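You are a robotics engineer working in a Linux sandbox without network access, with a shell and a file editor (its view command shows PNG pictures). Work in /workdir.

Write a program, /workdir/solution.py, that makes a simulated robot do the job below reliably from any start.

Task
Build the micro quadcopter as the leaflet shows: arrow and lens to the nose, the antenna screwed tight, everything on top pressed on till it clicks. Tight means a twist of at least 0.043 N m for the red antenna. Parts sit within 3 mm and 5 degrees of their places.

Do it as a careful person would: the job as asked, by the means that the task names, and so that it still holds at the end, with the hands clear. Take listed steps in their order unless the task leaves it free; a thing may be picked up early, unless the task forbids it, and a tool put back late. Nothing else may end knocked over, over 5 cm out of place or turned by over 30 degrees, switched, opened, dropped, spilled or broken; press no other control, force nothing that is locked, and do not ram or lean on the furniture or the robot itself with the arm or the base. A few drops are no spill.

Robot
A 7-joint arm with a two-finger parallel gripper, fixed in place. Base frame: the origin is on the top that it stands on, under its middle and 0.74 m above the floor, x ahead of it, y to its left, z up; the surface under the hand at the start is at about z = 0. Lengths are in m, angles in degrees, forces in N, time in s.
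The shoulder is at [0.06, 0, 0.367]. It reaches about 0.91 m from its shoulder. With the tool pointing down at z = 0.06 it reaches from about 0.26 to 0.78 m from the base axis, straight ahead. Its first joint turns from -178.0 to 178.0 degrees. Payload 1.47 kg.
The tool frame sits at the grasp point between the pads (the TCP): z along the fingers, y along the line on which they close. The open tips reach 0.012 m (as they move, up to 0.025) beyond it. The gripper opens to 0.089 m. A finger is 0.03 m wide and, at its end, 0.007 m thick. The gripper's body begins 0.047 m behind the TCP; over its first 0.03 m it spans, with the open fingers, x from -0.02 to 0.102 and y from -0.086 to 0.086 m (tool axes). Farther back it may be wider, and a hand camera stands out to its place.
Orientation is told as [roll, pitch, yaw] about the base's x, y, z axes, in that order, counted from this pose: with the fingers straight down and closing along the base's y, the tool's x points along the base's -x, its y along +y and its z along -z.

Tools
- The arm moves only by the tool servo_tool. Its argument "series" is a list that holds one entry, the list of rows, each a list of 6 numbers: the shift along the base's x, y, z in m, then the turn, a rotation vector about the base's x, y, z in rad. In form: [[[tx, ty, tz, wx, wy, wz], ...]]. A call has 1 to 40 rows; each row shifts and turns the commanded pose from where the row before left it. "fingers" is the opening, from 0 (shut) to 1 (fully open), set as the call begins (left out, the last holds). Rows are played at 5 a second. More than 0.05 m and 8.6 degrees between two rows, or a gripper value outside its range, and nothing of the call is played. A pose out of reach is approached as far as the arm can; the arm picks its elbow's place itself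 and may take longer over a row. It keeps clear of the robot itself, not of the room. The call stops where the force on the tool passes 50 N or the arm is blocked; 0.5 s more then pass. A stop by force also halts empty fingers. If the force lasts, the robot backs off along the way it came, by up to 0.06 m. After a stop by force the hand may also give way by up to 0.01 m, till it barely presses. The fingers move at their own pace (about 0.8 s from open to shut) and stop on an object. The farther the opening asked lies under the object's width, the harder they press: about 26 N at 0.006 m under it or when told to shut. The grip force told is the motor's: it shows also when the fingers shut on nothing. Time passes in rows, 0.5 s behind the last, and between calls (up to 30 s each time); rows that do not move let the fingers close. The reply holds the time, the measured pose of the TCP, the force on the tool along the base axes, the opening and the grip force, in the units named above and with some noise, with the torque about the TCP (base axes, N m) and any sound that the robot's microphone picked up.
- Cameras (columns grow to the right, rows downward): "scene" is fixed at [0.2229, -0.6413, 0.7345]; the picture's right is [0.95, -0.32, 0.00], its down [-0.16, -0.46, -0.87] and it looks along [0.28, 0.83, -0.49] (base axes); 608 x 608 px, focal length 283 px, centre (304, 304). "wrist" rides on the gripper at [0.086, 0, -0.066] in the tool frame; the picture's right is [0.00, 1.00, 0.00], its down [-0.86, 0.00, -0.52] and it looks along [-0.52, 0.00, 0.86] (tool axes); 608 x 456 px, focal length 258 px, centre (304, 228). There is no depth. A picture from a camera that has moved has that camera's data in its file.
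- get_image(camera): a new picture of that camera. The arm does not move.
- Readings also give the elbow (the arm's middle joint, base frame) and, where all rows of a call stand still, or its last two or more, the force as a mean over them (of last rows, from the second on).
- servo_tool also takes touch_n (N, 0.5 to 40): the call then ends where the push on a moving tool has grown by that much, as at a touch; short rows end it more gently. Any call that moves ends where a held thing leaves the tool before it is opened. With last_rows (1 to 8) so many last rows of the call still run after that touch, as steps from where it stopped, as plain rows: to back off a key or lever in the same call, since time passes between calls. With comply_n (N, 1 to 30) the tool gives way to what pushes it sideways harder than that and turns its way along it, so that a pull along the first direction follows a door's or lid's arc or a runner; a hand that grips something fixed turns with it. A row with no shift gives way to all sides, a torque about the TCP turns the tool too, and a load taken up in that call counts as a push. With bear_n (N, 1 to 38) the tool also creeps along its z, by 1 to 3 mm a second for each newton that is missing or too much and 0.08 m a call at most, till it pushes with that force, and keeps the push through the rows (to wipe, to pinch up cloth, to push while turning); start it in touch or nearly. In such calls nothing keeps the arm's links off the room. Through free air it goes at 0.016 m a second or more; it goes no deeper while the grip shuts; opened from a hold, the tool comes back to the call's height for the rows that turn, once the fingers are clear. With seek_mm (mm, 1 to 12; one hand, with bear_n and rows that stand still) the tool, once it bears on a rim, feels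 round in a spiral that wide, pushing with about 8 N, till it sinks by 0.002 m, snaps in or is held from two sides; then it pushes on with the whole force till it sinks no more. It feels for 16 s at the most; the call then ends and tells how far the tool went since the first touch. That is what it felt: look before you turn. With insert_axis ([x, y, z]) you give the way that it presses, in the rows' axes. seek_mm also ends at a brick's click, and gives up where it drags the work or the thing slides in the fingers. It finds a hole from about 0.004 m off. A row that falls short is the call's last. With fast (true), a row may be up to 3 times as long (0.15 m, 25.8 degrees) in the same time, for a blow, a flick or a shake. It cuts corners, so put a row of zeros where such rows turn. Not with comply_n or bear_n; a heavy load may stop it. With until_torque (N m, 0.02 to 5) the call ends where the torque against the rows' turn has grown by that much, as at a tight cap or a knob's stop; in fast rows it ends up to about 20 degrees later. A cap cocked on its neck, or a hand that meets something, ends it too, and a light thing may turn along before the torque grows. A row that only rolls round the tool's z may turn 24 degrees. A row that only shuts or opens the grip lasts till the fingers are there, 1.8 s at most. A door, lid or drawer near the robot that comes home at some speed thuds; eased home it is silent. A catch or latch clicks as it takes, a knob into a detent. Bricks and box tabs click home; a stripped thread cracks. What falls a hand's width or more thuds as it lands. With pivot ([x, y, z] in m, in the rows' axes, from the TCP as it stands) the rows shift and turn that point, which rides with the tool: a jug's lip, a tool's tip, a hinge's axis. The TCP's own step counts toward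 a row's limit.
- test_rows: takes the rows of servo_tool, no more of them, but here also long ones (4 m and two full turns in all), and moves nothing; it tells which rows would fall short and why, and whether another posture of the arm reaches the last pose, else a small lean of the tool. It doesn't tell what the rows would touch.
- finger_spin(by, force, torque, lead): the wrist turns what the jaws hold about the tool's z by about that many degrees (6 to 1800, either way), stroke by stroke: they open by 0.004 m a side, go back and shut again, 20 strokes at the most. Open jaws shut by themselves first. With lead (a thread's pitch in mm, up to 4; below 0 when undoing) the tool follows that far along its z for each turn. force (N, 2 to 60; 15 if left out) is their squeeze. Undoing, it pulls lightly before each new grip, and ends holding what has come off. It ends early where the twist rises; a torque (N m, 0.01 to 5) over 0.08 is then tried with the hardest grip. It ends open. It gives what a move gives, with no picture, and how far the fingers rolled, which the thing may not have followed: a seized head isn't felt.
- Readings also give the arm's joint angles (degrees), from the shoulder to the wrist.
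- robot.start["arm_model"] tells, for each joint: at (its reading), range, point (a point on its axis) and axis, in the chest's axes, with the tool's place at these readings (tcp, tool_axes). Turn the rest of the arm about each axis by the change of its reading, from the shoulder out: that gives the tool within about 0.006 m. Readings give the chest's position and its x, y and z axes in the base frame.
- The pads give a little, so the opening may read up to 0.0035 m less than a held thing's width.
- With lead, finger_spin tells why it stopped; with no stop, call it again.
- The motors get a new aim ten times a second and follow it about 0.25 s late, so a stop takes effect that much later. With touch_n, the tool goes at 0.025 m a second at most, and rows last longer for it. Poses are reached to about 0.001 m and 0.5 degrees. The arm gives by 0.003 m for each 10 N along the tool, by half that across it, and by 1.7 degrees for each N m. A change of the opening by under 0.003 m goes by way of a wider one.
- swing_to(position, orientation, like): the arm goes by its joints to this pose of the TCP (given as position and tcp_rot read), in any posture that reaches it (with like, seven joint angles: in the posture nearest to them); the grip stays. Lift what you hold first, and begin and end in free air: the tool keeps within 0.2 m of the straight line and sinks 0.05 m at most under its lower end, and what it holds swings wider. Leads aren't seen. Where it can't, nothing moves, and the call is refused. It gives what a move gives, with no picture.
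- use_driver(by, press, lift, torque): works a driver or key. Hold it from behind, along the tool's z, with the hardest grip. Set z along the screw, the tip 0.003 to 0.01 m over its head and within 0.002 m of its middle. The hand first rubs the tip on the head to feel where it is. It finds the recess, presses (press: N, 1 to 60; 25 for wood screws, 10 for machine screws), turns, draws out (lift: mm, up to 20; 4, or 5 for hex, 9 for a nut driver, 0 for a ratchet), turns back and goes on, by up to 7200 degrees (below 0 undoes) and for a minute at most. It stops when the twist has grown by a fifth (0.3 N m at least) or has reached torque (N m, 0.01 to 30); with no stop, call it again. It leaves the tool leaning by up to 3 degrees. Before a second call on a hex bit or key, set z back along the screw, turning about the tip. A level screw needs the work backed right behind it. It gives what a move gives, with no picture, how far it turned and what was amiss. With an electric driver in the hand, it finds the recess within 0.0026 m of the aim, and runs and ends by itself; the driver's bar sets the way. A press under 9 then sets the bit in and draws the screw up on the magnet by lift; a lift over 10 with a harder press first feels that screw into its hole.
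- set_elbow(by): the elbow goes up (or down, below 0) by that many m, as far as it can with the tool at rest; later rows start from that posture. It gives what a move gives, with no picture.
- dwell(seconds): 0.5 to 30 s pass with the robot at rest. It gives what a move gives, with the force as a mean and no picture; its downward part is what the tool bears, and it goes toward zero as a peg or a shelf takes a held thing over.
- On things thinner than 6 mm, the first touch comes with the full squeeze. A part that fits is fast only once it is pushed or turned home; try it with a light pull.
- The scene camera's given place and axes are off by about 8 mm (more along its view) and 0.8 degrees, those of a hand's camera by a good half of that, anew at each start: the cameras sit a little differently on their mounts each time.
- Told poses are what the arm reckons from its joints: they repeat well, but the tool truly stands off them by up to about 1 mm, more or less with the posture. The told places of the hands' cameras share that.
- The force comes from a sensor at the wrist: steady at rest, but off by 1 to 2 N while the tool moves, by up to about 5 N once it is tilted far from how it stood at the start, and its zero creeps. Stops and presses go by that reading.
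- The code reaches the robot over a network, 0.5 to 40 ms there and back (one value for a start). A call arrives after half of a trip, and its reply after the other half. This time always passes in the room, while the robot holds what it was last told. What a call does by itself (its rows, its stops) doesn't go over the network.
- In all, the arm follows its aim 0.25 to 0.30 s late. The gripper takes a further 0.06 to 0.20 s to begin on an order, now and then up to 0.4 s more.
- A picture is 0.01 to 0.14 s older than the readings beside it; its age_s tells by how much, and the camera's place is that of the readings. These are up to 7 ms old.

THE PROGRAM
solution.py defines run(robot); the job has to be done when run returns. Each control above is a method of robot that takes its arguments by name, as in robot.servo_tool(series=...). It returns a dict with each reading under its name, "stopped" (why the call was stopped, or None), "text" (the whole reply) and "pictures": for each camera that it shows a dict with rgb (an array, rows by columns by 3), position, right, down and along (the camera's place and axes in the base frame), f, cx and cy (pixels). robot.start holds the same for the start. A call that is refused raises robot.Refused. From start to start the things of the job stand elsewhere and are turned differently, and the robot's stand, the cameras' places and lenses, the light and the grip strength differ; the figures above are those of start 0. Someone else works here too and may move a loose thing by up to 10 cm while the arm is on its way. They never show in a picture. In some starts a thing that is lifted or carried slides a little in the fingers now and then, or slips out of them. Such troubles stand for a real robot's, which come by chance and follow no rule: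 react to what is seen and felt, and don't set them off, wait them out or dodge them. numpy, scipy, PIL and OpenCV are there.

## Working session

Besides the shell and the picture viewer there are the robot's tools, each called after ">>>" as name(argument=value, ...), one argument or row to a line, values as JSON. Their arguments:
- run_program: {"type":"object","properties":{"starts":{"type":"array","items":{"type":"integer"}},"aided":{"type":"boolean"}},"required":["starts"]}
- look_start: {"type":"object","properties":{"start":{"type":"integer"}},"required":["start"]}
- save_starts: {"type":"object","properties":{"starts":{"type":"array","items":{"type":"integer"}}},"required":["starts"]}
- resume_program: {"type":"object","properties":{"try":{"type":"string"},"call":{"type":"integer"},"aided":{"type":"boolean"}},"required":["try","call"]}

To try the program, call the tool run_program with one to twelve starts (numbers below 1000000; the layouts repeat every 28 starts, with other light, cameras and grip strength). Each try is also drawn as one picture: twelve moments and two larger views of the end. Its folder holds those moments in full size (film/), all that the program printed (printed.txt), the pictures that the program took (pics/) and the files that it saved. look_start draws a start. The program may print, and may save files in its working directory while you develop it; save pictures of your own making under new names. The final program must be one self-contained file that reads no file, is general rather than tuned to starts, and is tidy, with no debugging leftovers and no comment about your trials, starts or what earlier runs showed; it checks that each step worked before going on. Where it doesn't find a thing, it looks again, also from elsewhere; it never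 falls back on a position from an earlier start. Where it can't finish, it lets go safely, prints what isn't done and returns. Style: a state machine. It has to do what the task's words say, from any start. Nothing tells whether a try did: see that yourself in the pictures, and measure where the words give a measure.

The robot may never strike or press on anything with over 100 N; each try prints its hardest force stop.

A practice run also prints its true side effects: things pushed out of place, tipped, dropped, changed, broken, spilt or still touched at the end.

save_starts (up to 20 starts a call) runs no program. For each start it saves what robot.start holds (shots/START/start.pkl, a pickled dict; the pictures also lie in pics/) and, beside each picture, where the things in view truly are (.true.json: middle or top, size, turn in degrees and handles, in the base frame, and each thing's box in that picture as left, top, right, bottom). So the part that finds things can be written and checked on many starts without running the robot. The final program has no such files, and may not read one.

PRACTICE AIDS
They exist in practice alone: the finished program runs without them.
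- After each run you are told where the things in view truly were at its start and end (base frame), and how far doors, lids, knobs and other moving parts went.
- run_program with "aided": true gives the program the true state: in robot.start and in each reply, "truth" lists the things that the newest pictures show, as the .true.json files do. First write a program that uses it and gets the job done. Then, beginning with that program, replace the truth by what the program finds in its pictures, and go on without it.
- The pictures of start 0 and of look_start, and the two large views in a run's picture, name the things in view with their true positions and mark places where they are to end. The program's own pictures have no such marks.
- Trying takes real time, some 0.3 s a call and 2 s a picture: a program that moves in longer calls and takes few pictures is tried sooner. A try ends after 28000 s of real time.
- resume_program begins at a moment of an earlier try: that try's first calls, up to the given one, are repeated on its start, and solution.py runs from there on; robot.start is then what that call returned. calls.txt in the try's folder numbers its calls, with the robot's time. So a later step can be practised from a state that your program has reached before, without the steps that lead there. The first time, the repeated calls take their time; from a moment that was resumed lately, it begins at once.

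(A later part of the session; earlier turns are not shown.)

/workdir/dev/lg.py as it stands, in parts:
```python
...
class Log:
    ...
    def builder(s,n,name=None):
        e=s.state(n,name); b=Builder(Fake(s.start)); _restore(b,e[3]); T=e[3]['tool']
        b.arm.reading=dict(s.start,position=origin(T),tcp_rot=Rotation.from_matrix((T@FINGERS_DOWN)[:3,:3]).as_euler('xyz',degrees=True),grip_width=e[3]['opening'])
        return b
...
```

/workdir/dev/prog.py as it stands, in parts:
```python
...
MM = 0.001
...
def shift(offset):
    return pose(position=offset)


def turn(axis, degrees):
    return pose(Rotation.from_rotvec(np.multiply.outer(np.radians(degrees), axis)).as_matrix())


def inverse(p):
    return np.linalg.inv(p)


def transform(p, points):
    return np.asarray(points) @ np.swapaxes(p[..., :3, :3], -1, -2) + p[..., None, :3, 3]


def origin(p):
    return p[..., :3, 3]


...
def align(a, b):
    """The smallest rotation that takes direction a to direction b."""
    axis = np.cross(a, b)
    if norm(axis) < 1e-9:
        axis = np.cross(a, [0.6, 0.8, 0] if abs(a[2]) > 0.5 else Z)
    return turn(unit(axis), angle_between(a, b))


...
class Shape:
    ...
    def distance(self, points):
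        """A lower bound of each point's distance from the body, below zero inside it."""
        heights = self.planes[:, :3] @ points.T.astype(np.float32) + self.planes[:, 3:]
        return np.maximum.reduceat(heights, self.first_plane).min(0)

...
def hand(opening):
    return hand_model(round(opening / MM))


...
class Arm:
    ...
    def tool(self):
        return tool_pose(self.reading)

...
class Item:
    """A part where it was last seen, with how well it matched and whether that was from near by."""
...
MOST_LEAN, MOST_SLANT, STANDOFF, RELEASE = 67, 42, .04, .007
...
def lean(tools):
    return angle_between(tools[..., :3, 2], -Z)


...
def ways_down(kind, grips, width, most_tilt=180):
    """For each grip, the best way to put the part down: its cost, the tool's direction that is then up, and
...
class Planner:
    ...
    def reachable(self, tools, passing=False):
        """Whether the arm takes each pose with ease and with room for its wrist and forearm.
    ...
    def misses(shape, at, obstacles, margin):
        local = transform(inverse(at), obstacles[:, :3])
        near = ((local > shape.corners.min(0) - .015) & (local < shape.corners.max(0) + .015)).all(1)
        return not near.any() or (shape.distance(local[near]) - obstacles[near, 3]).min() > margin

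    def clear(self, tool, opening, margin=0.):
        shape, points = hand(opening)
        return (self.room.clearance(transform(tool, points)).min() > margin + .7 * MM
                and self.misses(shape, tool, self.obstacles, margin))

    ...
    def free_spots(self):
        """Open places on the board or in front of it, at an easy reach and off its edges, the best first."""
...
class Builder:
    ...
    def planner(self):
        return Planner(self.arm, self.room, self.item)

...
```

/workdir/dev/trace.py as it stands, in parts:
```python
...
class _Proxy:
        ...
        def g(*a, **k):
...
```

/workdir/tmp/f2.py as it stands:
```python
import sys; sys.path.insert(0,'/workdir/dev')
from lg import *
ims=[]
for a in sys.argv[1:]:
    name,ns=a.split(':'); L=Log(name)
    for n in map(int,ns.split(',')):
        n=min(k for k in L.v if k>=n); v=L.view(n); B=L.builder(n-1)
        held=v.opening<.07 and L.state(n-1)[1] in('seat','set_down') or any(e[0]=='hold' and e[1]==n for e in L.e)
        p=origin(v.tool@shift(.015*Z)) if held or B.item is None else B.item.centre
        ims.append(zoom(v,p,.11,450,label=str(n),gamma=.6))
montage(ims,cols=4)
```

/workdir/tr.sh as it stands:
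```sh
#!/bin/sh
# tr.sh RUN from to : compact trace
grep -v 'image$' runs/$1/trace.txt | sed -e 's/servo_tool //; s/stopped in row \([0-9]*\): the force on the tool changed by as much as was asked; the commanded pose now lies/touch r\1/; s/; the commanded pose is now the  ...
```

```bash
cd /workdir && ./tr.sh 028_start66 0 999 220; ./tr.sh 029_start60 0 999 200
```

```text
== inspect #451 t=0 tries=2 built=9 orange propeller (408.7,225.7,48.9) tilt 69.5 yaw 97.2 score 0.66
  #453 t=740.4 10 {fingers: 1.0} p=[0.4197,0.2313,0.1304] rot=[0.2,0.3,179.9] F=[0.1,0.2,0.0] w=0.0883 g=0.1 j=[56,14,-22,138,10,29,26]
  #456 t=744.6 18 {fingers: 1.0} p=[0.4083,0.2306,0.1308] rot=[0.1,0.1,-60.0] F=[0.2,0.1,0.0] w=0.0883 g=0.0 j=[35,12,-2,140,1,28,-87]
  #459 t=748.1 10 {fingers: 1.0} p=[0.414,0.2348,0.1307] rot=[0.0,0.2,-120.2] F=[0.2,-0.1,-0.2] w=0.0883 g=0.0 j=[46,13,-12,139,6,28,-30]
  discover 0.0s missing 0 frame (474.2,279.2,26.0) tilt 0.0 yaw -0.1
     orange propeller (589.0,115.4,6.1) tilt 90.3 yaw 98.2 0.74
     green propeller (707.6,87.1,0.1) tilt 0.0 yaw 128.5 0.83
     green propeller (800.1,251.6,0.1) tilt 0.0 yaw 173.1 0.76
     orange propeller (408.6,225.7,48.7) tilt 71.3 yaw 97.2 0.59
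== grip #460 t=748.1 tries=2 built=9 orange propeller (408.6,225.7,48.7) tilt 71.3 yaw 97.2 score 0.59
  grip_for 15.7s direct=False w=1.0 open=17.0 lean=36 slant=101 heading=-75 at=[-41.3  10.3  -0.8]
  #461 t=766.1 1 {fingers: 0.191} p=[0.4139,0.2348,0.1306] rot=[0.0,0.2,-120.1] F=[0.1,0.2,-0.2] w=0.0163 g=0.0 j=[46,13,-12,139,6,28,-31]
  #463 t=770.7 20 p=[0.3907,0.1842,0.1146] rot=[-35.5,-8.5,137.2] F=[0.3,1.0,0.0] w=0.0163 g=0.1 j=[26,8,0,152,122,22,-47]
  confirm True (408.8,225.8,48.9) tilt 68.6 yaw 96.8
  #466 t=773.0 8 {touch_n: 4} p=[0.4072,0.1984,0.0809] rot=[-37.9,-7.3,139.0] F=[0.3,1.1,0.3] w=0.0163 g=0.1 j=[31,18,-5,147,130,28,-58]
  #467 t=774.1 1 {fingers: 0.0} p=[0.4071,0.1984,0.0809] rot=[-37.9,-7.3,139.0] F=[-0.3,1.1,0.0] w=0.0008 g=23.3 j=[31,18,-5,147,130,28,-58]
  #468 t=775.6 5 p=[0.4073,0.1983,0.1211] rot=[-37.9,-7.3,139.0] F=[0.1,1.2,0.2] w=0.0008 g=23.5 j=[30,9,-4,150,123,24,-49]
  !! measure_hold: the orange propeller is not in the fingers as it should be
  !! grip: the orange propeller is not in the fingers as it should be
== set_down #469 t=775.6 tries=3 built=9 orange propeller (408.8,225.8,48.9) tilt 68.6 yaw 96.8 score 0.59
  #471 t=786.1 40 p=[0.2565,0.3709,0.1488] rot=[-16.0,-20.3,-24.1] F=[1.0,-0.9,-0.9] w=0.0008 g=23.7 j=[49,22,23,122,-30,61,-61]
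  #472 t=788.0 3 p=[0.2571,0.3704,0.0793] rot=[-27.3,-31.9,-19.1] F=[2.1,-1.5,-0.8] w=0.0008 g=23.9 j=[59,41,18,108,-39,73,-52]
  !! measure_hold: the orange propeller is not in the fingers as it should be
  #474 t=789.8 6 {touch_n: 3} p=[0.2566,0.3706,0.0569] rot=[-27.3,-31.9,-19.1] F=[2.2,-1.6,-1.0] w=0.0008 g=23.3 j=[59,44,17,107,-40,71,-50]
  #475 t=791.9 4 {touch_n: 2} p=[0.2565,0.3695,0.0533] rot=[-27.2,-31.9,-19.1] F=[2.1,-0.7,1.0] w=0.0008 g=23.2 j=[59,44,17,107,-40,71,-50]
  #476 t=793.0 1 {fingers: 0.169} p=[0.2562,0.3687,0.0529] rot=[-27.1,-31.5,-19.2] F=[1.8,-1.8,-1.0] w=0.0147 g=0.1 j=[59,44,17,108,-40,70,-50]
  #477 t=794.4 4 p=[0.2653,0.3819,0.0893] rot=[-27.1,-31.4,-19.2] F=[2.3,-1.8,-1.2] w=0.0147 g=0.0 j=[58,41,18,106,-38,75,-53]
== choose #477 t=794.4 tries=4 built=9 orange propeller (280.1,345.1,28.4) tilt 88.2 yaw -44.5 score 0.59
== refind_frame #477 t=794.4 tries=4 built=9 orange propeller (280.1,345.1,28.4) tilt 88.2 yaw -44.5 score 0.59
  #479 t=799.4 22 {fingers: 1.0} p=[0.4765,0.2902,0.1236] rot=[0.0,0.1,-119.7] F=[0.1,0.3,0.0] w=0.0888 g=0.0 j=[27,26,8,120,-6,34,-21]
  #482 t=803.7 18 {fingers: 1.0} p=[0.4833,0.2705,0.1241] rot=[0.0,-0.1,120.0] F=[0.4,0.3,0.0] w=0.0888 g=0.0 j=[49,26,-16,121,12,35,84]
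  follow_frame 1.2s (474.2,279.2,26.0) tilt 0.0 yaw -0.1
== choose #483 t=803.7 tries=4 built=9 
== inspect #483 t=803.7 tries=4 built=9 orange propeller (589.0,115.4,6.1) tilt 90.3 yaw 98.2 score 0.74
  #485 t=808.3 14 {fingers: 1.0} p=[0.5896,0.116,0.0851] rot=[-0.1,0.0,164.7] F=[0.1,0.4,0.3] w=0.0888 g=0.0 j=[21,36,-9,111,9,34,21]
  #488 t=812.5 18 {fingers: 1.0} p=[0.5782,0.119,0.0855] rot=[0.0,0.1,-74.9] F=[0.5,0.3,-0.2] w=0.0888 g=0.1 j=[-3,35,16,113,-17,34,-81]
== grip #489 t=812.5 tries=4 built=9 orange propeller (588.6,115.5,6.7) tilt 89.8 yaw 97.7 score 0.66
  grip_for 0.3s direct=False w=11.4 open=27.4 lean=7 slant=90 heading=-5 at=[ -0.  -22.9  22.9]
  #490 t=814.6 1 {fingers: 0.308} p=[0.5781,0.119,0.0856] rot=[0.0,0.1,-74.9] F=[0.1,-0.1,0.0] w=0.0269 g=0.1 j=[-3,35,16,113,-17,34,-81]
  #492 t=818.4 16 p=[0.5677,0.1043,0.0696] rot=[-7.1,0.2,-172.2] F=[-0.2,0.9,-0.1] w=0.0269 g=0.0 j=[8,34,2,117,12,29,-9]
  confirm True (588.6,115.4,6.5) tilt 90.1 yaw 97.6
  #495 t=821.6 9 {touch_n: 4} p=[0.566,0.1099,0.0291] rot=[-7.0,0.1,-172.2] F=[-1.1,-1.1,-1.0] w=0.0269 g=0.1 j=[8,40,3,115,13,24,-9]
  #496 t=822.9 1 {fingers: 0.0} p=[0.5668,0.1102,0.0299] rot=[-6.7,0.2,-172.4] F=[1.1,-1.7,0.0] w=0.0115 g=27.5 j=[9,40,2,115,13,24,-9]
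  #497 t=824.5 5 p=[0.5663,0.1056,0.069] rot=[-6.7,0.0,-172.4] F=[0.1,0.6,-0.1] w=0.0112 g=28.0 j=[9,34,2,117,12,29,-8]
  hold moved 0.62 turned 2.6 score 0.60 part (587.4,111.1,45.6) tilt 89.7 yaw 95.0
== set_down #498 t=824.5 tries=4 built=9 orange propeller (588.6,115.4,6.5) tilt 90.1 yaw 97.6 score 0.66
  !! set_down: no room to put the orange propeller down
== set_down #498 t=824.5 tries=6 built=9 orange propeller (588.6,115.4,6.5) tilt 90.1 yaw 97.6 score 0.66
  !! set_down: no room to put the orange propeller down
== set_down #498 t=824.5 tries=8 built=9 orange propeller (588.6,115.4,6.5) tilt 90.1 yaw 97.6 score 0.66
  !! set_down: no room to put the orange propeller down
== set_down #498 t=824.5 tries=10 built=9 orange propeller (588.6,115.4,6.5) tilt 90.1 yaw 97.6 score 0.66
  !! set_down: no room to put the orange propeller down
== set_down #498 t=824.5 tries=12 built=9 orange propeller (588.6,115.4,6.5) tilt 90.1 yaw 97.6 score 0.66
  !! set_down: no room to put the orange propeller down
== finish #498 t=824.5 tries=14 built=9 orange propeller (588.6,115.4,6.5) tilt 90.1 yaw 97.6 score 0.66
== set_down #498 t=824.5 tries=14 built=9 orange propeller (588.6,115.4,6.5) tilt 90.1 yaw 97.6 score 0.66
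  !! set_down: no room to put the orange propeller down
  #499 t=840.4 23 {touch_n: 3} p=[0.5674,0.1058,0.0305] rot=[-6.7,0.1,-172.4] F=[-0.4,0.3,0.5] w=0.0112 g=27.9 j=[8,40,2,115,12,25,-9] STOP touch r15 on the rows line,as far along as the tool got
  #500 t=841.5 1 {fingers: 0.207} p=[0.5674,0.1057,0.0305] rot=[-6.7,0.1,-172.4] F=[0.1,0.7,0.0] w=0.0184 g=0.1 j=[8,40,2,115,12,25,-9]
  #501 t=843.1 5 p=[0.5665,0.1061,0.07] rot=[-6.7,0.1,-172.4] F=[-0.1,0.7,0.1] w=0.0184 g=0.0 j=[9,34,2,117,12,29,-8]
  #503 t=846.7 14 {fingers: 1.0} p=[0.5469,0.326,0.2385] rot=[0.0,0.2,-149.9] F=[0.2,0.1,-0.2] w=0.0883 g=0.0 j=[27,27,8,96,-5,57,7]
== inspect #575 t=0 tries=4 built=12 orange propeller (461.7,332.4,30.2) tilt 49.0 yaw 81.6 score 0.52
  #577 t=911.5 28 {fingers: 1.0} p=[0.4604,0.3294,0.1202] rot=[0.3,-0.1,-180.0] F=[-0.1,0.2,0.8] w=0.0888 g=0.1 j=[38,28,2,117,-2,36,41]
  #580 t=918.0 28 {fingers: 1.0} p=[0.4763,0.3558,0.1137] rot=[-13.3,15.3,-1.7] F=[-0.3,0.2,0.7] w=0.0888 g=0.0 j=[16,52,34,82,-26,75,-124]
  discover 0.0s missing 0 frame (425.2,279.9,26.0) tilt 0.0 yaw 0.1
     orange propeller (461.6,332.0,29.5) tilt 46.1 yaw -98.4 0.51
== grip #581 t=918.0 tries=4 built=12 orange propeller (461.6,332.0,29.5) tilt 46.1 yaw -98.4 score 0.51
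  grip_for 18.1s None
== grip #581 t=918.0 tries=5 built=11 duct (475.1,322.0,37.0) tilt 0.0 yaw -119.9 score 0.73
  grip_for 0.8s direct=False w=58.0 open=74.0 lean=0 slant=0 heading=-38 at=[-0.   0.  29.2]
  #582 t=938.8 1 {fingers: 0.832} p=[0.4762,0.3558,0.1137] rot=[-13.3,15.3,-1.7] F=[-0.2,0.4,0.6] w=0.0739 g=0.0 j=[16,52,34,82,-26,75,-124]
  #584 t=945.5 29 p=[0.4761,0.3219,0.1062] rot=[-0.1,-0.2,-179.8] F=[-0.3,0.2,1.1] w=0.0739 g=0.0 j=[34,30,4,115,-3,34,39]
  confirm True (475.5,322.2,37.8) tilt 0.2 yaw -119.5
  #587 t=947.7 8 {touch_n: 4} p=[0.4757,0.3215,0.0667] rot=[0.0,0.2,-179.3] F=[-0.1,0.0,0.8] w=0.0739 g=0.1 j=[35,36,3,115,-4,29,40]
  #588 t=949.4 1 {fingers: 0.0} p=[0.4757,0.3218,0.0669] rot=[-0.1,0.2,-179.2] F=[-0.3,0.1,0.7] w=0.0581 g=28.1 j=[35,36,3,115,-4,29,40]
  #589 t=951.2 5 p=[0.4759,0.3218,0.1066] rot=[0.0,0.0,-179.3] F=[-0.4,0.3,-1.1] w=0.0581 g=27.2 j=[34,30,4,115,-3,34,39]
  hold moved 0.26 turned 0.6 score 0.66 part (475.4,321.7,77.3) tilt 0.6 yaw -119.7
== set_down #590 t=951.2 tries=5 built=11 duct (475.5,322.2,37.8) tilt 0.2 yaw -119.5 score 0.73
  #592 t=954.0 9 p=[0.5867,0.2202,0.0721] rot=[0.0,-0.6,-163.4] F=[0.0,-0.1,-0.8] w=0.0581 g=27.4 j=[18,42,4,102,-5,37,9]
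  hold moved 0.11 turned 1.4 score 0.68 part (585.9,219.9,42.8) tilt 1.3 yaw -104.4
  #594 t=955.8 6 {touch_n: 3} p=[0.5868,0.2205,0.0619] rot=[0.1,-0.7,-163.4] F=[0.2,0.3,1.2] w=0.0581 g=27.8 j=[19,43,4,102,-5,36,10] STOP touch r5 on the rows line,as far along as the tool got HEARD 
  #595 t=957.0 1 {fingers: 0.81} p=[0.5856,0.2201,0.0619] rot=[0.1,-0.8,-163.4] F=[-0.2,-0.1,0.9] w=0.0719 g=0.3 j=[19,43,4,102,-5,36,10]
  #596 t=958.5 5 p=[0.5849,0.2194,0.102] rot=[0.1,-0.7,-163.4] F=[0.0,0.3,0.5] w=0.0719 g=0.1 j=[18,38,5,103,-5,40,9]
== choose #596 t=958.5 tries=6 built=11 duct (586.0,220.2,32.6) tilt 1.1 yaw -104.4 score 0.73
== refind_frame #596 t=958.5 tries=6 built=11 duct (586.0,220.2,32.6) tilt 1.1 yaw -104.4 score 0.73
  #598 t=960.6 7 {fingers: 1.0} p=[0.4338,0.2793,0.1291] rot=[0.3,-0.1,-149.9] F=[-0.4,0.0,0.6] w=0.0888 g=0.1 j=[26,19,11,129,-7,32,12]
  #601 t=964.9 18 {fingers: 1.0} p=[0.419,0.2884,0.1297] rot=[-0.2,-0.1,-30.3] F=[0.2,-0.1,0.9] w=0.0888 g=0.1 j=[5,22,33,130,-22,34,-95]
  follow_frame 1.3s (425.2,279.9,26.0) tilt 0.0 yaw 0.1
  discover 0.0s missing 0 frame (425.2,279.9,26.0) tilt 0.0 yaw 0.1
     duct (586.0,220.2,32.6) tilt 1.1 yaw -104.4 0.73
== choose #602 t=964.9 tries=6 built=11 
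== inspect #602 t=964.9 tries=6 built=11 orange propeller (461.6,332.0,29.5) tilt 46.1 yaw -98.4 score 0.51
  #604 t=970.1 16 {fingers: 1.0} p=[0.4624,0.3322,0.119] rot=[-0.2,-0.1,-135.1] F=[-0.1,0.0,0.7] w=0.0888 g=0.0 j=[28,29,12,116,-10,36,1]
  #607 t=974.0 16 {fingers: 1.0} p=[0.4544,0.3279,0.1192] rot=[-0.1,-0.1,120.2] F=[-0.3,0.0,0.4] w=0.0888 g=0.1 j=[48,27,-8,119,7,34,95]
  #610 t=981.2 29 {fingers: 1.0} p=[0.4578,0.3392,0.1195] rot=[0.2,0.1,-30.0] F=[-0.4,0.3,0.6] w=0.0888 g=0.1 j=[9,33,32,115,-28,39,-91]
  #613 t=987.2 21 {fingers: 1.0} p=[0.4598,0.328,0.119] rot=[-0.1,-0.1,-179.8] F=[-0.4,0.1,0.6] w=0.0888 g=0.1 j=[35,28,4,118,-3,35,41]
== grip #614 t=987.2 tries=6 built=11 orange propeller (461.0,331.4,38.5) tilt 180.0 yaw 75.7 score 0.77
  grip_for 14.8s None
  !! grip: there is no grip on the orange propeller
== choose #614 t=987.2 tries=7 built=11 
== inspect #614 t=987.2 tries=7 built=11 orange propeller (461.0,331.4,38.5) tilt 180.0 yaw 75.7 score 0.77
  #616 t=1004.9 4 {fingers: 1.0} p=[0.4649,0.3277,0.1175] rot=[-0.1,0.0,-164.8] F=[-0.4,0.3,0.6] w=0.0888 g=0.1 j=[32,28,7,117,-6,35,28]
  #619 t=1009.4 19 {fingers: 1.0} p=[0.4602,0.3362,0.117] rot=[0.2,-0.1,-29.8] F=[-0.3,0.3,0.9] w=0.0888 g=0.0 j=[12,32,29,116,-25,38,-93]
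== grip #620 t=1009.4 tries=7 built=11 orange propeller (461.3,331.0,38.5) tilt 180.0 yaw 75.9 score 0.77
  grip_for 14.2s None
  !! grip: there is no grip on the orange propeller
== choose #620 t=1009.4 tries=8 built=11 
== inspect #620 t=1009.4 tries=8 built=11 orange propeller (461.3,331.0,38.5) tilt 180.0 yaw 75.9 score 0.77
  #622 t=1028.3 16 {fingers: 1.0} p=[0.4663,0.33,0.1177] rot=[0.0,0.0,-134.9] F=[-0.2,0.7,0.9] w=0.0888 g=0.1 j=[28,29,11,116,-9,36,0]
  #625 t=1032.3 16 {fingers: 1.0} p=[0.4603,0.3372,0.1174] rot=[0.1,0.2,-30.1] F=[0.0,0.0,0.6] w=0.0888 g=0.1 j=[11,33,30,115,-26,38,-92]
== grip #626 t=1032.3 tries=8 built=11 orange propeller (461.1,331.5,39.6) tilt 178.1 yaw 75.6 score 0.79
  grip_for 16.8s direct=False w=9.2 open=27.2 lean=29 slant=150 heading=52 at=[ 23.  10. -20.]
  #627 t=1051.0 1 {fingers: 0.306} p=[0.4599,0.3373,0.1173] rot=[0.1,0.2,-30.2] F=[-0.3,0.3,0.6] w=0.0277 g=0.1 j=[11,33,30,115,-26,38,-92]
  #629 t=1054.5 14 p=[0.4851,0.3536,0.0984] rot=[-14.9,25.4,-91.6] F=[-0.3,0.2,0.7] w=0.0277 g=0.1 j=[0,44,34,110,11,35,-74]
  confirm True (461.4,331.0,38.5) tilt 180.0 yaw 75.3
  #632 t=1056.9 9 {touch_n: 4} p=[0.4764,0.3514,0.0578] rot=[-16.5,25.5,-92.8] F=[-0.7,0.3,0.7] w=0.0277 g=0.1 j=[0,49,33,109,10,32,-76]
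  #633 t=1058.3 1 {fingers: 0.0} p=[0.4765,0.3513,0.0576] rot=[-16.5,25.5,-92.8] F=[-0.2,0.2,1.0] w=0.0 g=22.6 j=[0,49,33,109,10,32,-76]
  #634 t=1059.4 1 {fingers: 0.306} p=[0.4763,0.3511,0.0587] rot=[-16.5,25.5,-92.8] F=[-0.4,0.4,0.7] w=0.0267 g=0.1 j=[0,49,33,109,10,32,-75]
  #635 t=1061.1 5 p=[0.4864,0.3513,0.0974] rot=[-16.5,25.5,-92.8] F=[-0.5,0.3,0.8] w=0.0267 g=0.1 j=[-1,44,35,108,11,36,-74]
  !! grip: the fingers missed the orange propeller
== choose #635 t=1061.1 tries=9 built=11 orange propeller (461.4,331.0,38.5) tilt 180.0 yaw 75.3 score 0.79
== refind_frame #635 t=1061.1 tries=9 built=11 orange propeller (461.4,331.0,38.5) tilt 180.0 yaw 75.3 score 0.79
  #637 t=1063.5 9 {fingers: 1.0} p=[0.4321,0.2871,0.1299] rot=[-0.2,0.2,-105.0] F=[-0.1,0.4,0.6] w=0.0888 g=0.0 j=[21,20,16,128,-10,32,-30]
  #640 t=1067.8 18 {fingers: 1.0} p=[0.4272,0.2711,0.1298] rot=[-0.1,-0.1,135.0] F=[-0.4,0.2,0.8] w=0.0888 g=0.2 j=[40,18,-4,132,2,31,80]
  follow_frame 0.9s (425.2,279.9,26.0) tilt 0.0 yaw 0.1
== choose #641 t=1067.8 tries=9 built=11 
== inspect #641 t=1067.8 tries=9 built=11 orange propeller (461.4,331.0,38.5) tilt 180.0 yaw 75.3 score 0.79
  #643 t=1071.3 10 {fingers: 1.0} p=[0.4649,0.3279,0.1173] rot=[0.2,-0.1,-165.0] F=[-0.4,0.3,0.9] w=0.0888 g=0.1 j=[32,29,7,116,-6,35,28]
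  #646 t=1075.8 19 {fingers: 1.0} p=[0.4611,0.3377,0.1174] rot=[-0.2,-0.2,-30.0] F=[-0.7,0.3,0.2] w=0.0888 g=0.0 j=[11,33,31,115,-27,39,-92]
== grip #647 t=1075.8 tries=9 built=11 orange propeller (453.2,321.8,31.8) tilt 90.0 yaw 56.3 score 0.63
  grip_for 7.5s None
  !! grip: there is no grip on the orange propeller
== choose #647 t=1075.8 tries=10 built=11 
== inspect #647 t=1075.8 tries=10 built=11 orange propeller (453.2,321.8,31.8) tilt 90.0 yaw 56.3 score 0.63
  #649 t=1088.2 18 {fingers: 1.0} p=[0.4629,0.3156,0.1172] rot=[-0.1,0.1,-149.9] F=[-0.6,0.5,1.1] w=0.0888 g=0.0 j=[28,27,10,119,-8,34,14]
  #652 t=1092.3 16 {fingers: 1.0} p=[0.4579,0.3237,0.1165] rot=[-0.2,0.2,-45.2] F=[-0.7,0.3,0.7] w=0.0888 g=0.0 j=[12,31,27,118,-22,37,-80]
== grip #653 t=1092.3 tries=10 built=11 orange propeller (452.7,322.0,32.4) tilt 96.3 yaw -123.2 score 0.67
  grip_for 6.3s None
  !! grip: there is no grip on the orange propeller
== choose #653 t=1092.3 tries=11 built=11 
== inspect #653 t=1092.3 tries=11 built=11 orange propeller (452.7,322.0,32.4) tilt 96.3 yaw -123.2 score 0.67
  #655 t=1103.2 16 {fingers: 1.0} p=[0.463,0.3157,0.1168] rot=[-0.2,-0.1,-150.1] F=[-0.5,0.3,0.9] w=0.0888 g=0.0 j=[29,27,9,119,-7,34,13]
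  #658 t=1107.3 16 {fingers: 1.0} p=[0.4586,0.3244,0.1169] rot=[0.2,-0.1,-45.1] F=[-0.4,0.3,0.5] w=0.0888 g=0.1 j=[12,31,28,118,-24,37,-79]
== grip #659 t=1107.3 tries=11 built=11 orange propeller (452.7,322.1,32.4) tilt 95.7 yaw -123.2 score 0.66
  grip_for 6.8s None
  !! grip: there is no grip on the orange propeller
== choose #659 t=1107.3 tries=12 built=11 
== inspect #659 t=1107.3 tries=12 built=11 orange propeller (452.7,322.1,32.4) tilt 95.7 yaw -123.2 score 0.66
  #661 t=1118.7 16 {fingers: 1.0} p=[0.4627,0.3159,0.1173] rot=[-0.1,0.1,-150.1] F=[0.3,0.0,0.9] w=0.0888 g=0.0 j=[28,27,10,119,-8,34,14]
  #664 t=1122.6 16 {fingers: 1.0} p=[0.4582,0.3238,0.1172] rot=[0.2,0.2,-44.9] F=[-0.4,0.3,1.0] w=0.0888 g=0.0 j=[11,31,28,118,-24,37,-80]
== grip #665 t=1122.6 tries=12 built=11 orange propeller (453.0,321.7,33.9) tilt 95.0 yaw -123.1 score 0.66
  grip_for 13.5s None
  !! grip: there is no grip on the orange propeller
== finish #665 t=1122.6 tries=13 built=11 
  #667 t=1140.5 15 {fingers: 1.0} p=[0.4507,0.3598,0.2432] rot=[-0.1,0.1,-105.1] F=[-0.3,0.0,0.8] w=0.0888 g=0.0 j=[17,19,28,110,-10,54,-25]
```

```bash
cd /workdir && cat > tmp/g4.py <<'EOF'
import sys; sys.path.insert(0,'/workdir/dev')
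from lg import *
L=Log('028_start66'); b=L.builder(498,'set_down'); P=b.planner(); g=inverse(b.hold); w=b.plan.width; kind=b.item.kind
print(ways_down(kind,g[None],w), ways_down(kind,b.plan.tool[None],w), len(P.free_spots()))
(cost,), (up,), (rest,) = ways_down(kind, g[None], w)
attitude = align(up, Z); part = attitude @ inverse(g)
hands = np.vstack([hand(o)[0].corners for o in (w, w + 2 * RELEASE)])
lowest = min(transform(part, kind.shape.corners)[:, 2].min(), transform(attitude, hands)[:, 2].min() - MM)
centred = shift([*-origin(part @ shift(kind.shape.middle))[:2], -lowest]) @ attitude
print(lean(centred),transform(centred, hands)[:, 2].min())
for spot in P.free_spots()[:3]:
    places = shift(spot) @ turn(Z, np.arange(0, 360, 20)); r=P.reachable(places @ centred); print(spot,r.sum())
    for place in places[r][:3]:
        t=place@centred; it=Item(kind,t@inverse(g)); own=np.c_[it.cloud,np.full(len(it.cloud),MM)]
        print('  ',P.clear(t,w+2*RELEASE),P.misses(hand(w+2*RELEASE)[0],t,own,0),hand(w+2*RELEASE)[0].distance(transform(inverse(t),it.cloud)).min())
EOF
python tmp/g4.py; ./tr.sh 026_start60 581 592; ./tr.sh 027_start66 457 470;  python tmp/f2.py 028_start66:464,469,473,493,498
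```

```text
(array([3.75]), array([[-0.77, -0.04, -0.64]]), array([[0., 0., 1.]])) (array([3.01]), array([[-0.77,  0.  , -0.64]]), array([[0., 0., 1.]])) 136
50.09226279491915 0.0010000000000000009
[0.63 0.22 0.02] 7
   True False 0.00033101626
   True False 0.00033101626
   True False 0.00033101626
[0.63 0.24 0.02] 8
   True False 0.00033101626
   True False 0.00033101626
   True False 0.00033101626
[0.63 0.26 0.02] 7
   True False 0.00033101626
   True False 0.00033101626
   True False 0.00033101626
== grip #581 t=917.5 tries=4 built=12 orange propeller (462.0,332.0,30.3) tilt 49.0 yaw -98.5 score 0.52
  grip_for 15.9s None
== grip #581 t=917.5 tries=5 built=11 duct (475.1,322.0,37.0) tilt 0.0 yaw -119.9 score 0.73
  grip_for 0.7s direct=False w=58.0 open=74.0 lean=0 slant=0 heading=7 at=[-0.   0.  29.2]
  #582 t=935.9 1 {fingers: 0.832} p=[0.4756,0.3568,0.1144] rot=[-12.8,15.1,-1.6] F=[-0.2,0.2,0.4] w=0.0739 g=0.0 j=[16,52,35,83,-26,74,-124]
  #584 t=941.2 23 p=[0.4748,0.3233,0.1059] rot=[-0.1,0.0,-135.0] F=[-0.5,0.0,0.7] w=0.0739 g=0.0 j=[27,31,11,115,-10,35,0]
  confirm True (475.2,323.2,37.8) tilt 0.4 yaw -119.2
  #587 t=943.5 8 {touch_n: 4} p=[0.475,0.3241,0.0671] rot=[0.3,0.3,-134.4] F=[-0.3,0.4,0.7] w=0.0739 g=0.1 j=[28,36,10,115,-12,30,1]
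  #588 t=945.2 1 {fingers: 0.0} p=[0.4753,0.3239,0.0671] rot=[0.4,0.2,-134.2] F=[1.2,-1.7,0.7] w=0.0568 g=27.9 j=[28,36,10,115,-12,30,1] HEARD pop
  #589 t=946.7 4 p=[0.4746,0.3233,0.1064] rot=[-0.1,0.1,-134.1] F=[-0.2,0.1,0.3] w=0.0568 g=27.3 j=[26,31,12,115,-10,34,-1]
  hold moved 0.27 turned 0.2 score 0.82 part (473.9,322.8,77.0) tilt 0.6 yaw -119.2
== set_down #590 t=946.7 tries=5 built=11 duct (475.2,323.2,37.8) tilt 0.4 yaw -119.2 score 0.73
  #592 t=949.2 8 p=[0.5858,0.2212,0.0723] rot=[0.4,0.1,-153.1] F=[-0.4,0.1,0.8] w=0.0568 g=27.1 j=[18,41,5,103,-7,36,0]
  hold moved 0.43 turned 0.3 score 0.82 part (584.8,220.5,42.7) tilt 0.0 yaw -138.3
== grip #457 t=744.4 tries=2 built=9 orange propeller (408.4,225.8,48.6) tilt 70.3 yaw 96.5 score 0.59
  grip_for 27.8s None
== grip #457 t=744.4 tries=3 built=8 duct (424.1,237.2,37.0) tilt 0.0 yaw -120.1 score 0.80
  grip_for 0.6s direct=False w=58.0 open=74.0 lean=0 slant=0 heading=-3 at=[-0.   0.  29.2]
  #458 t=774.6 1 {fingers: 0.832} p=[0.4076,0.2318,0.1302] rot=[0.0,0.1,-60.0] F=[0.4,0.1,-0.3] w=0.0744 g=0.0 j=[35,12,-1,140,1,28,-87]
  #460 t=778.0 14 p=[0.4254,0.2381,0.1063] rot=[-0.2,0.1,-150.1] F=[0.4,0.3,-0.1] w=0.0744 g=0.0 j=[51,19,-17,136,13,26,-6]
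  confirm True (424.8,237.0,37.5) tilt 0.1 yaw -120.8
  #463 t=780.2 8 {touch_n: 4} p=[0.4254,0.2373,0.0668] rot=[-0.1,0.1,-151.1] F=[0.3,0.2,0.1] w=0.0744 g=0.0 j=[48,26,-13,135,17,20,-8]
  #464 t=781.9 1 {fingers: 0.0} p=[0.4253,0.2372,0.0668] rot=[-0.1,0.1,-151.1] F=[0.2,0.6,0.3] w=0.0573 g=27.8 j=[48,26,-13,135,17,20,-8]
  #465 t=783.2 4 p=[0.4248,0.2373,0.107] rot=[-0.1,0.1,-151.1] F=[0.4,0.3,-0.2] w=0.0573 g=27.5 j=[51,19,-16,136,12,26,-5] HEARD pop
  hold moved 0.21 turned 1.3 score 0.71 part (424.4,237.1,77.9) tilt 0.1 yaw -119.5
== set_down #466 t=783.2 tries=3 built=8 duct (424.8,237.0,37.5) tilt 0.1 yaw -120.8 score 0.80
  #468 t=785.9 9 p=[0.2755,0.3404,0.0725] rot=[-0.1,0.2,-121.9] F=[0.3,0.2,-0.7] w=0.0573 g=28.2 j=[63,20,-4,142,5,17,-5]
  hold moved 0.07 turned 0.2 score 0.71 part (275.2,340.0,43.3) tilt 0.3 yaw -90.3
  #470 t=787.8 6 {touch_n: 3} p=[0.2755,0.3399,0.0504] rot=[-0.1,0.2,-121.4] F=[0.5,0.3,-0.2] w=0.0573 g=27.5 j=[62,25,-3,142,6,14,-6]
```

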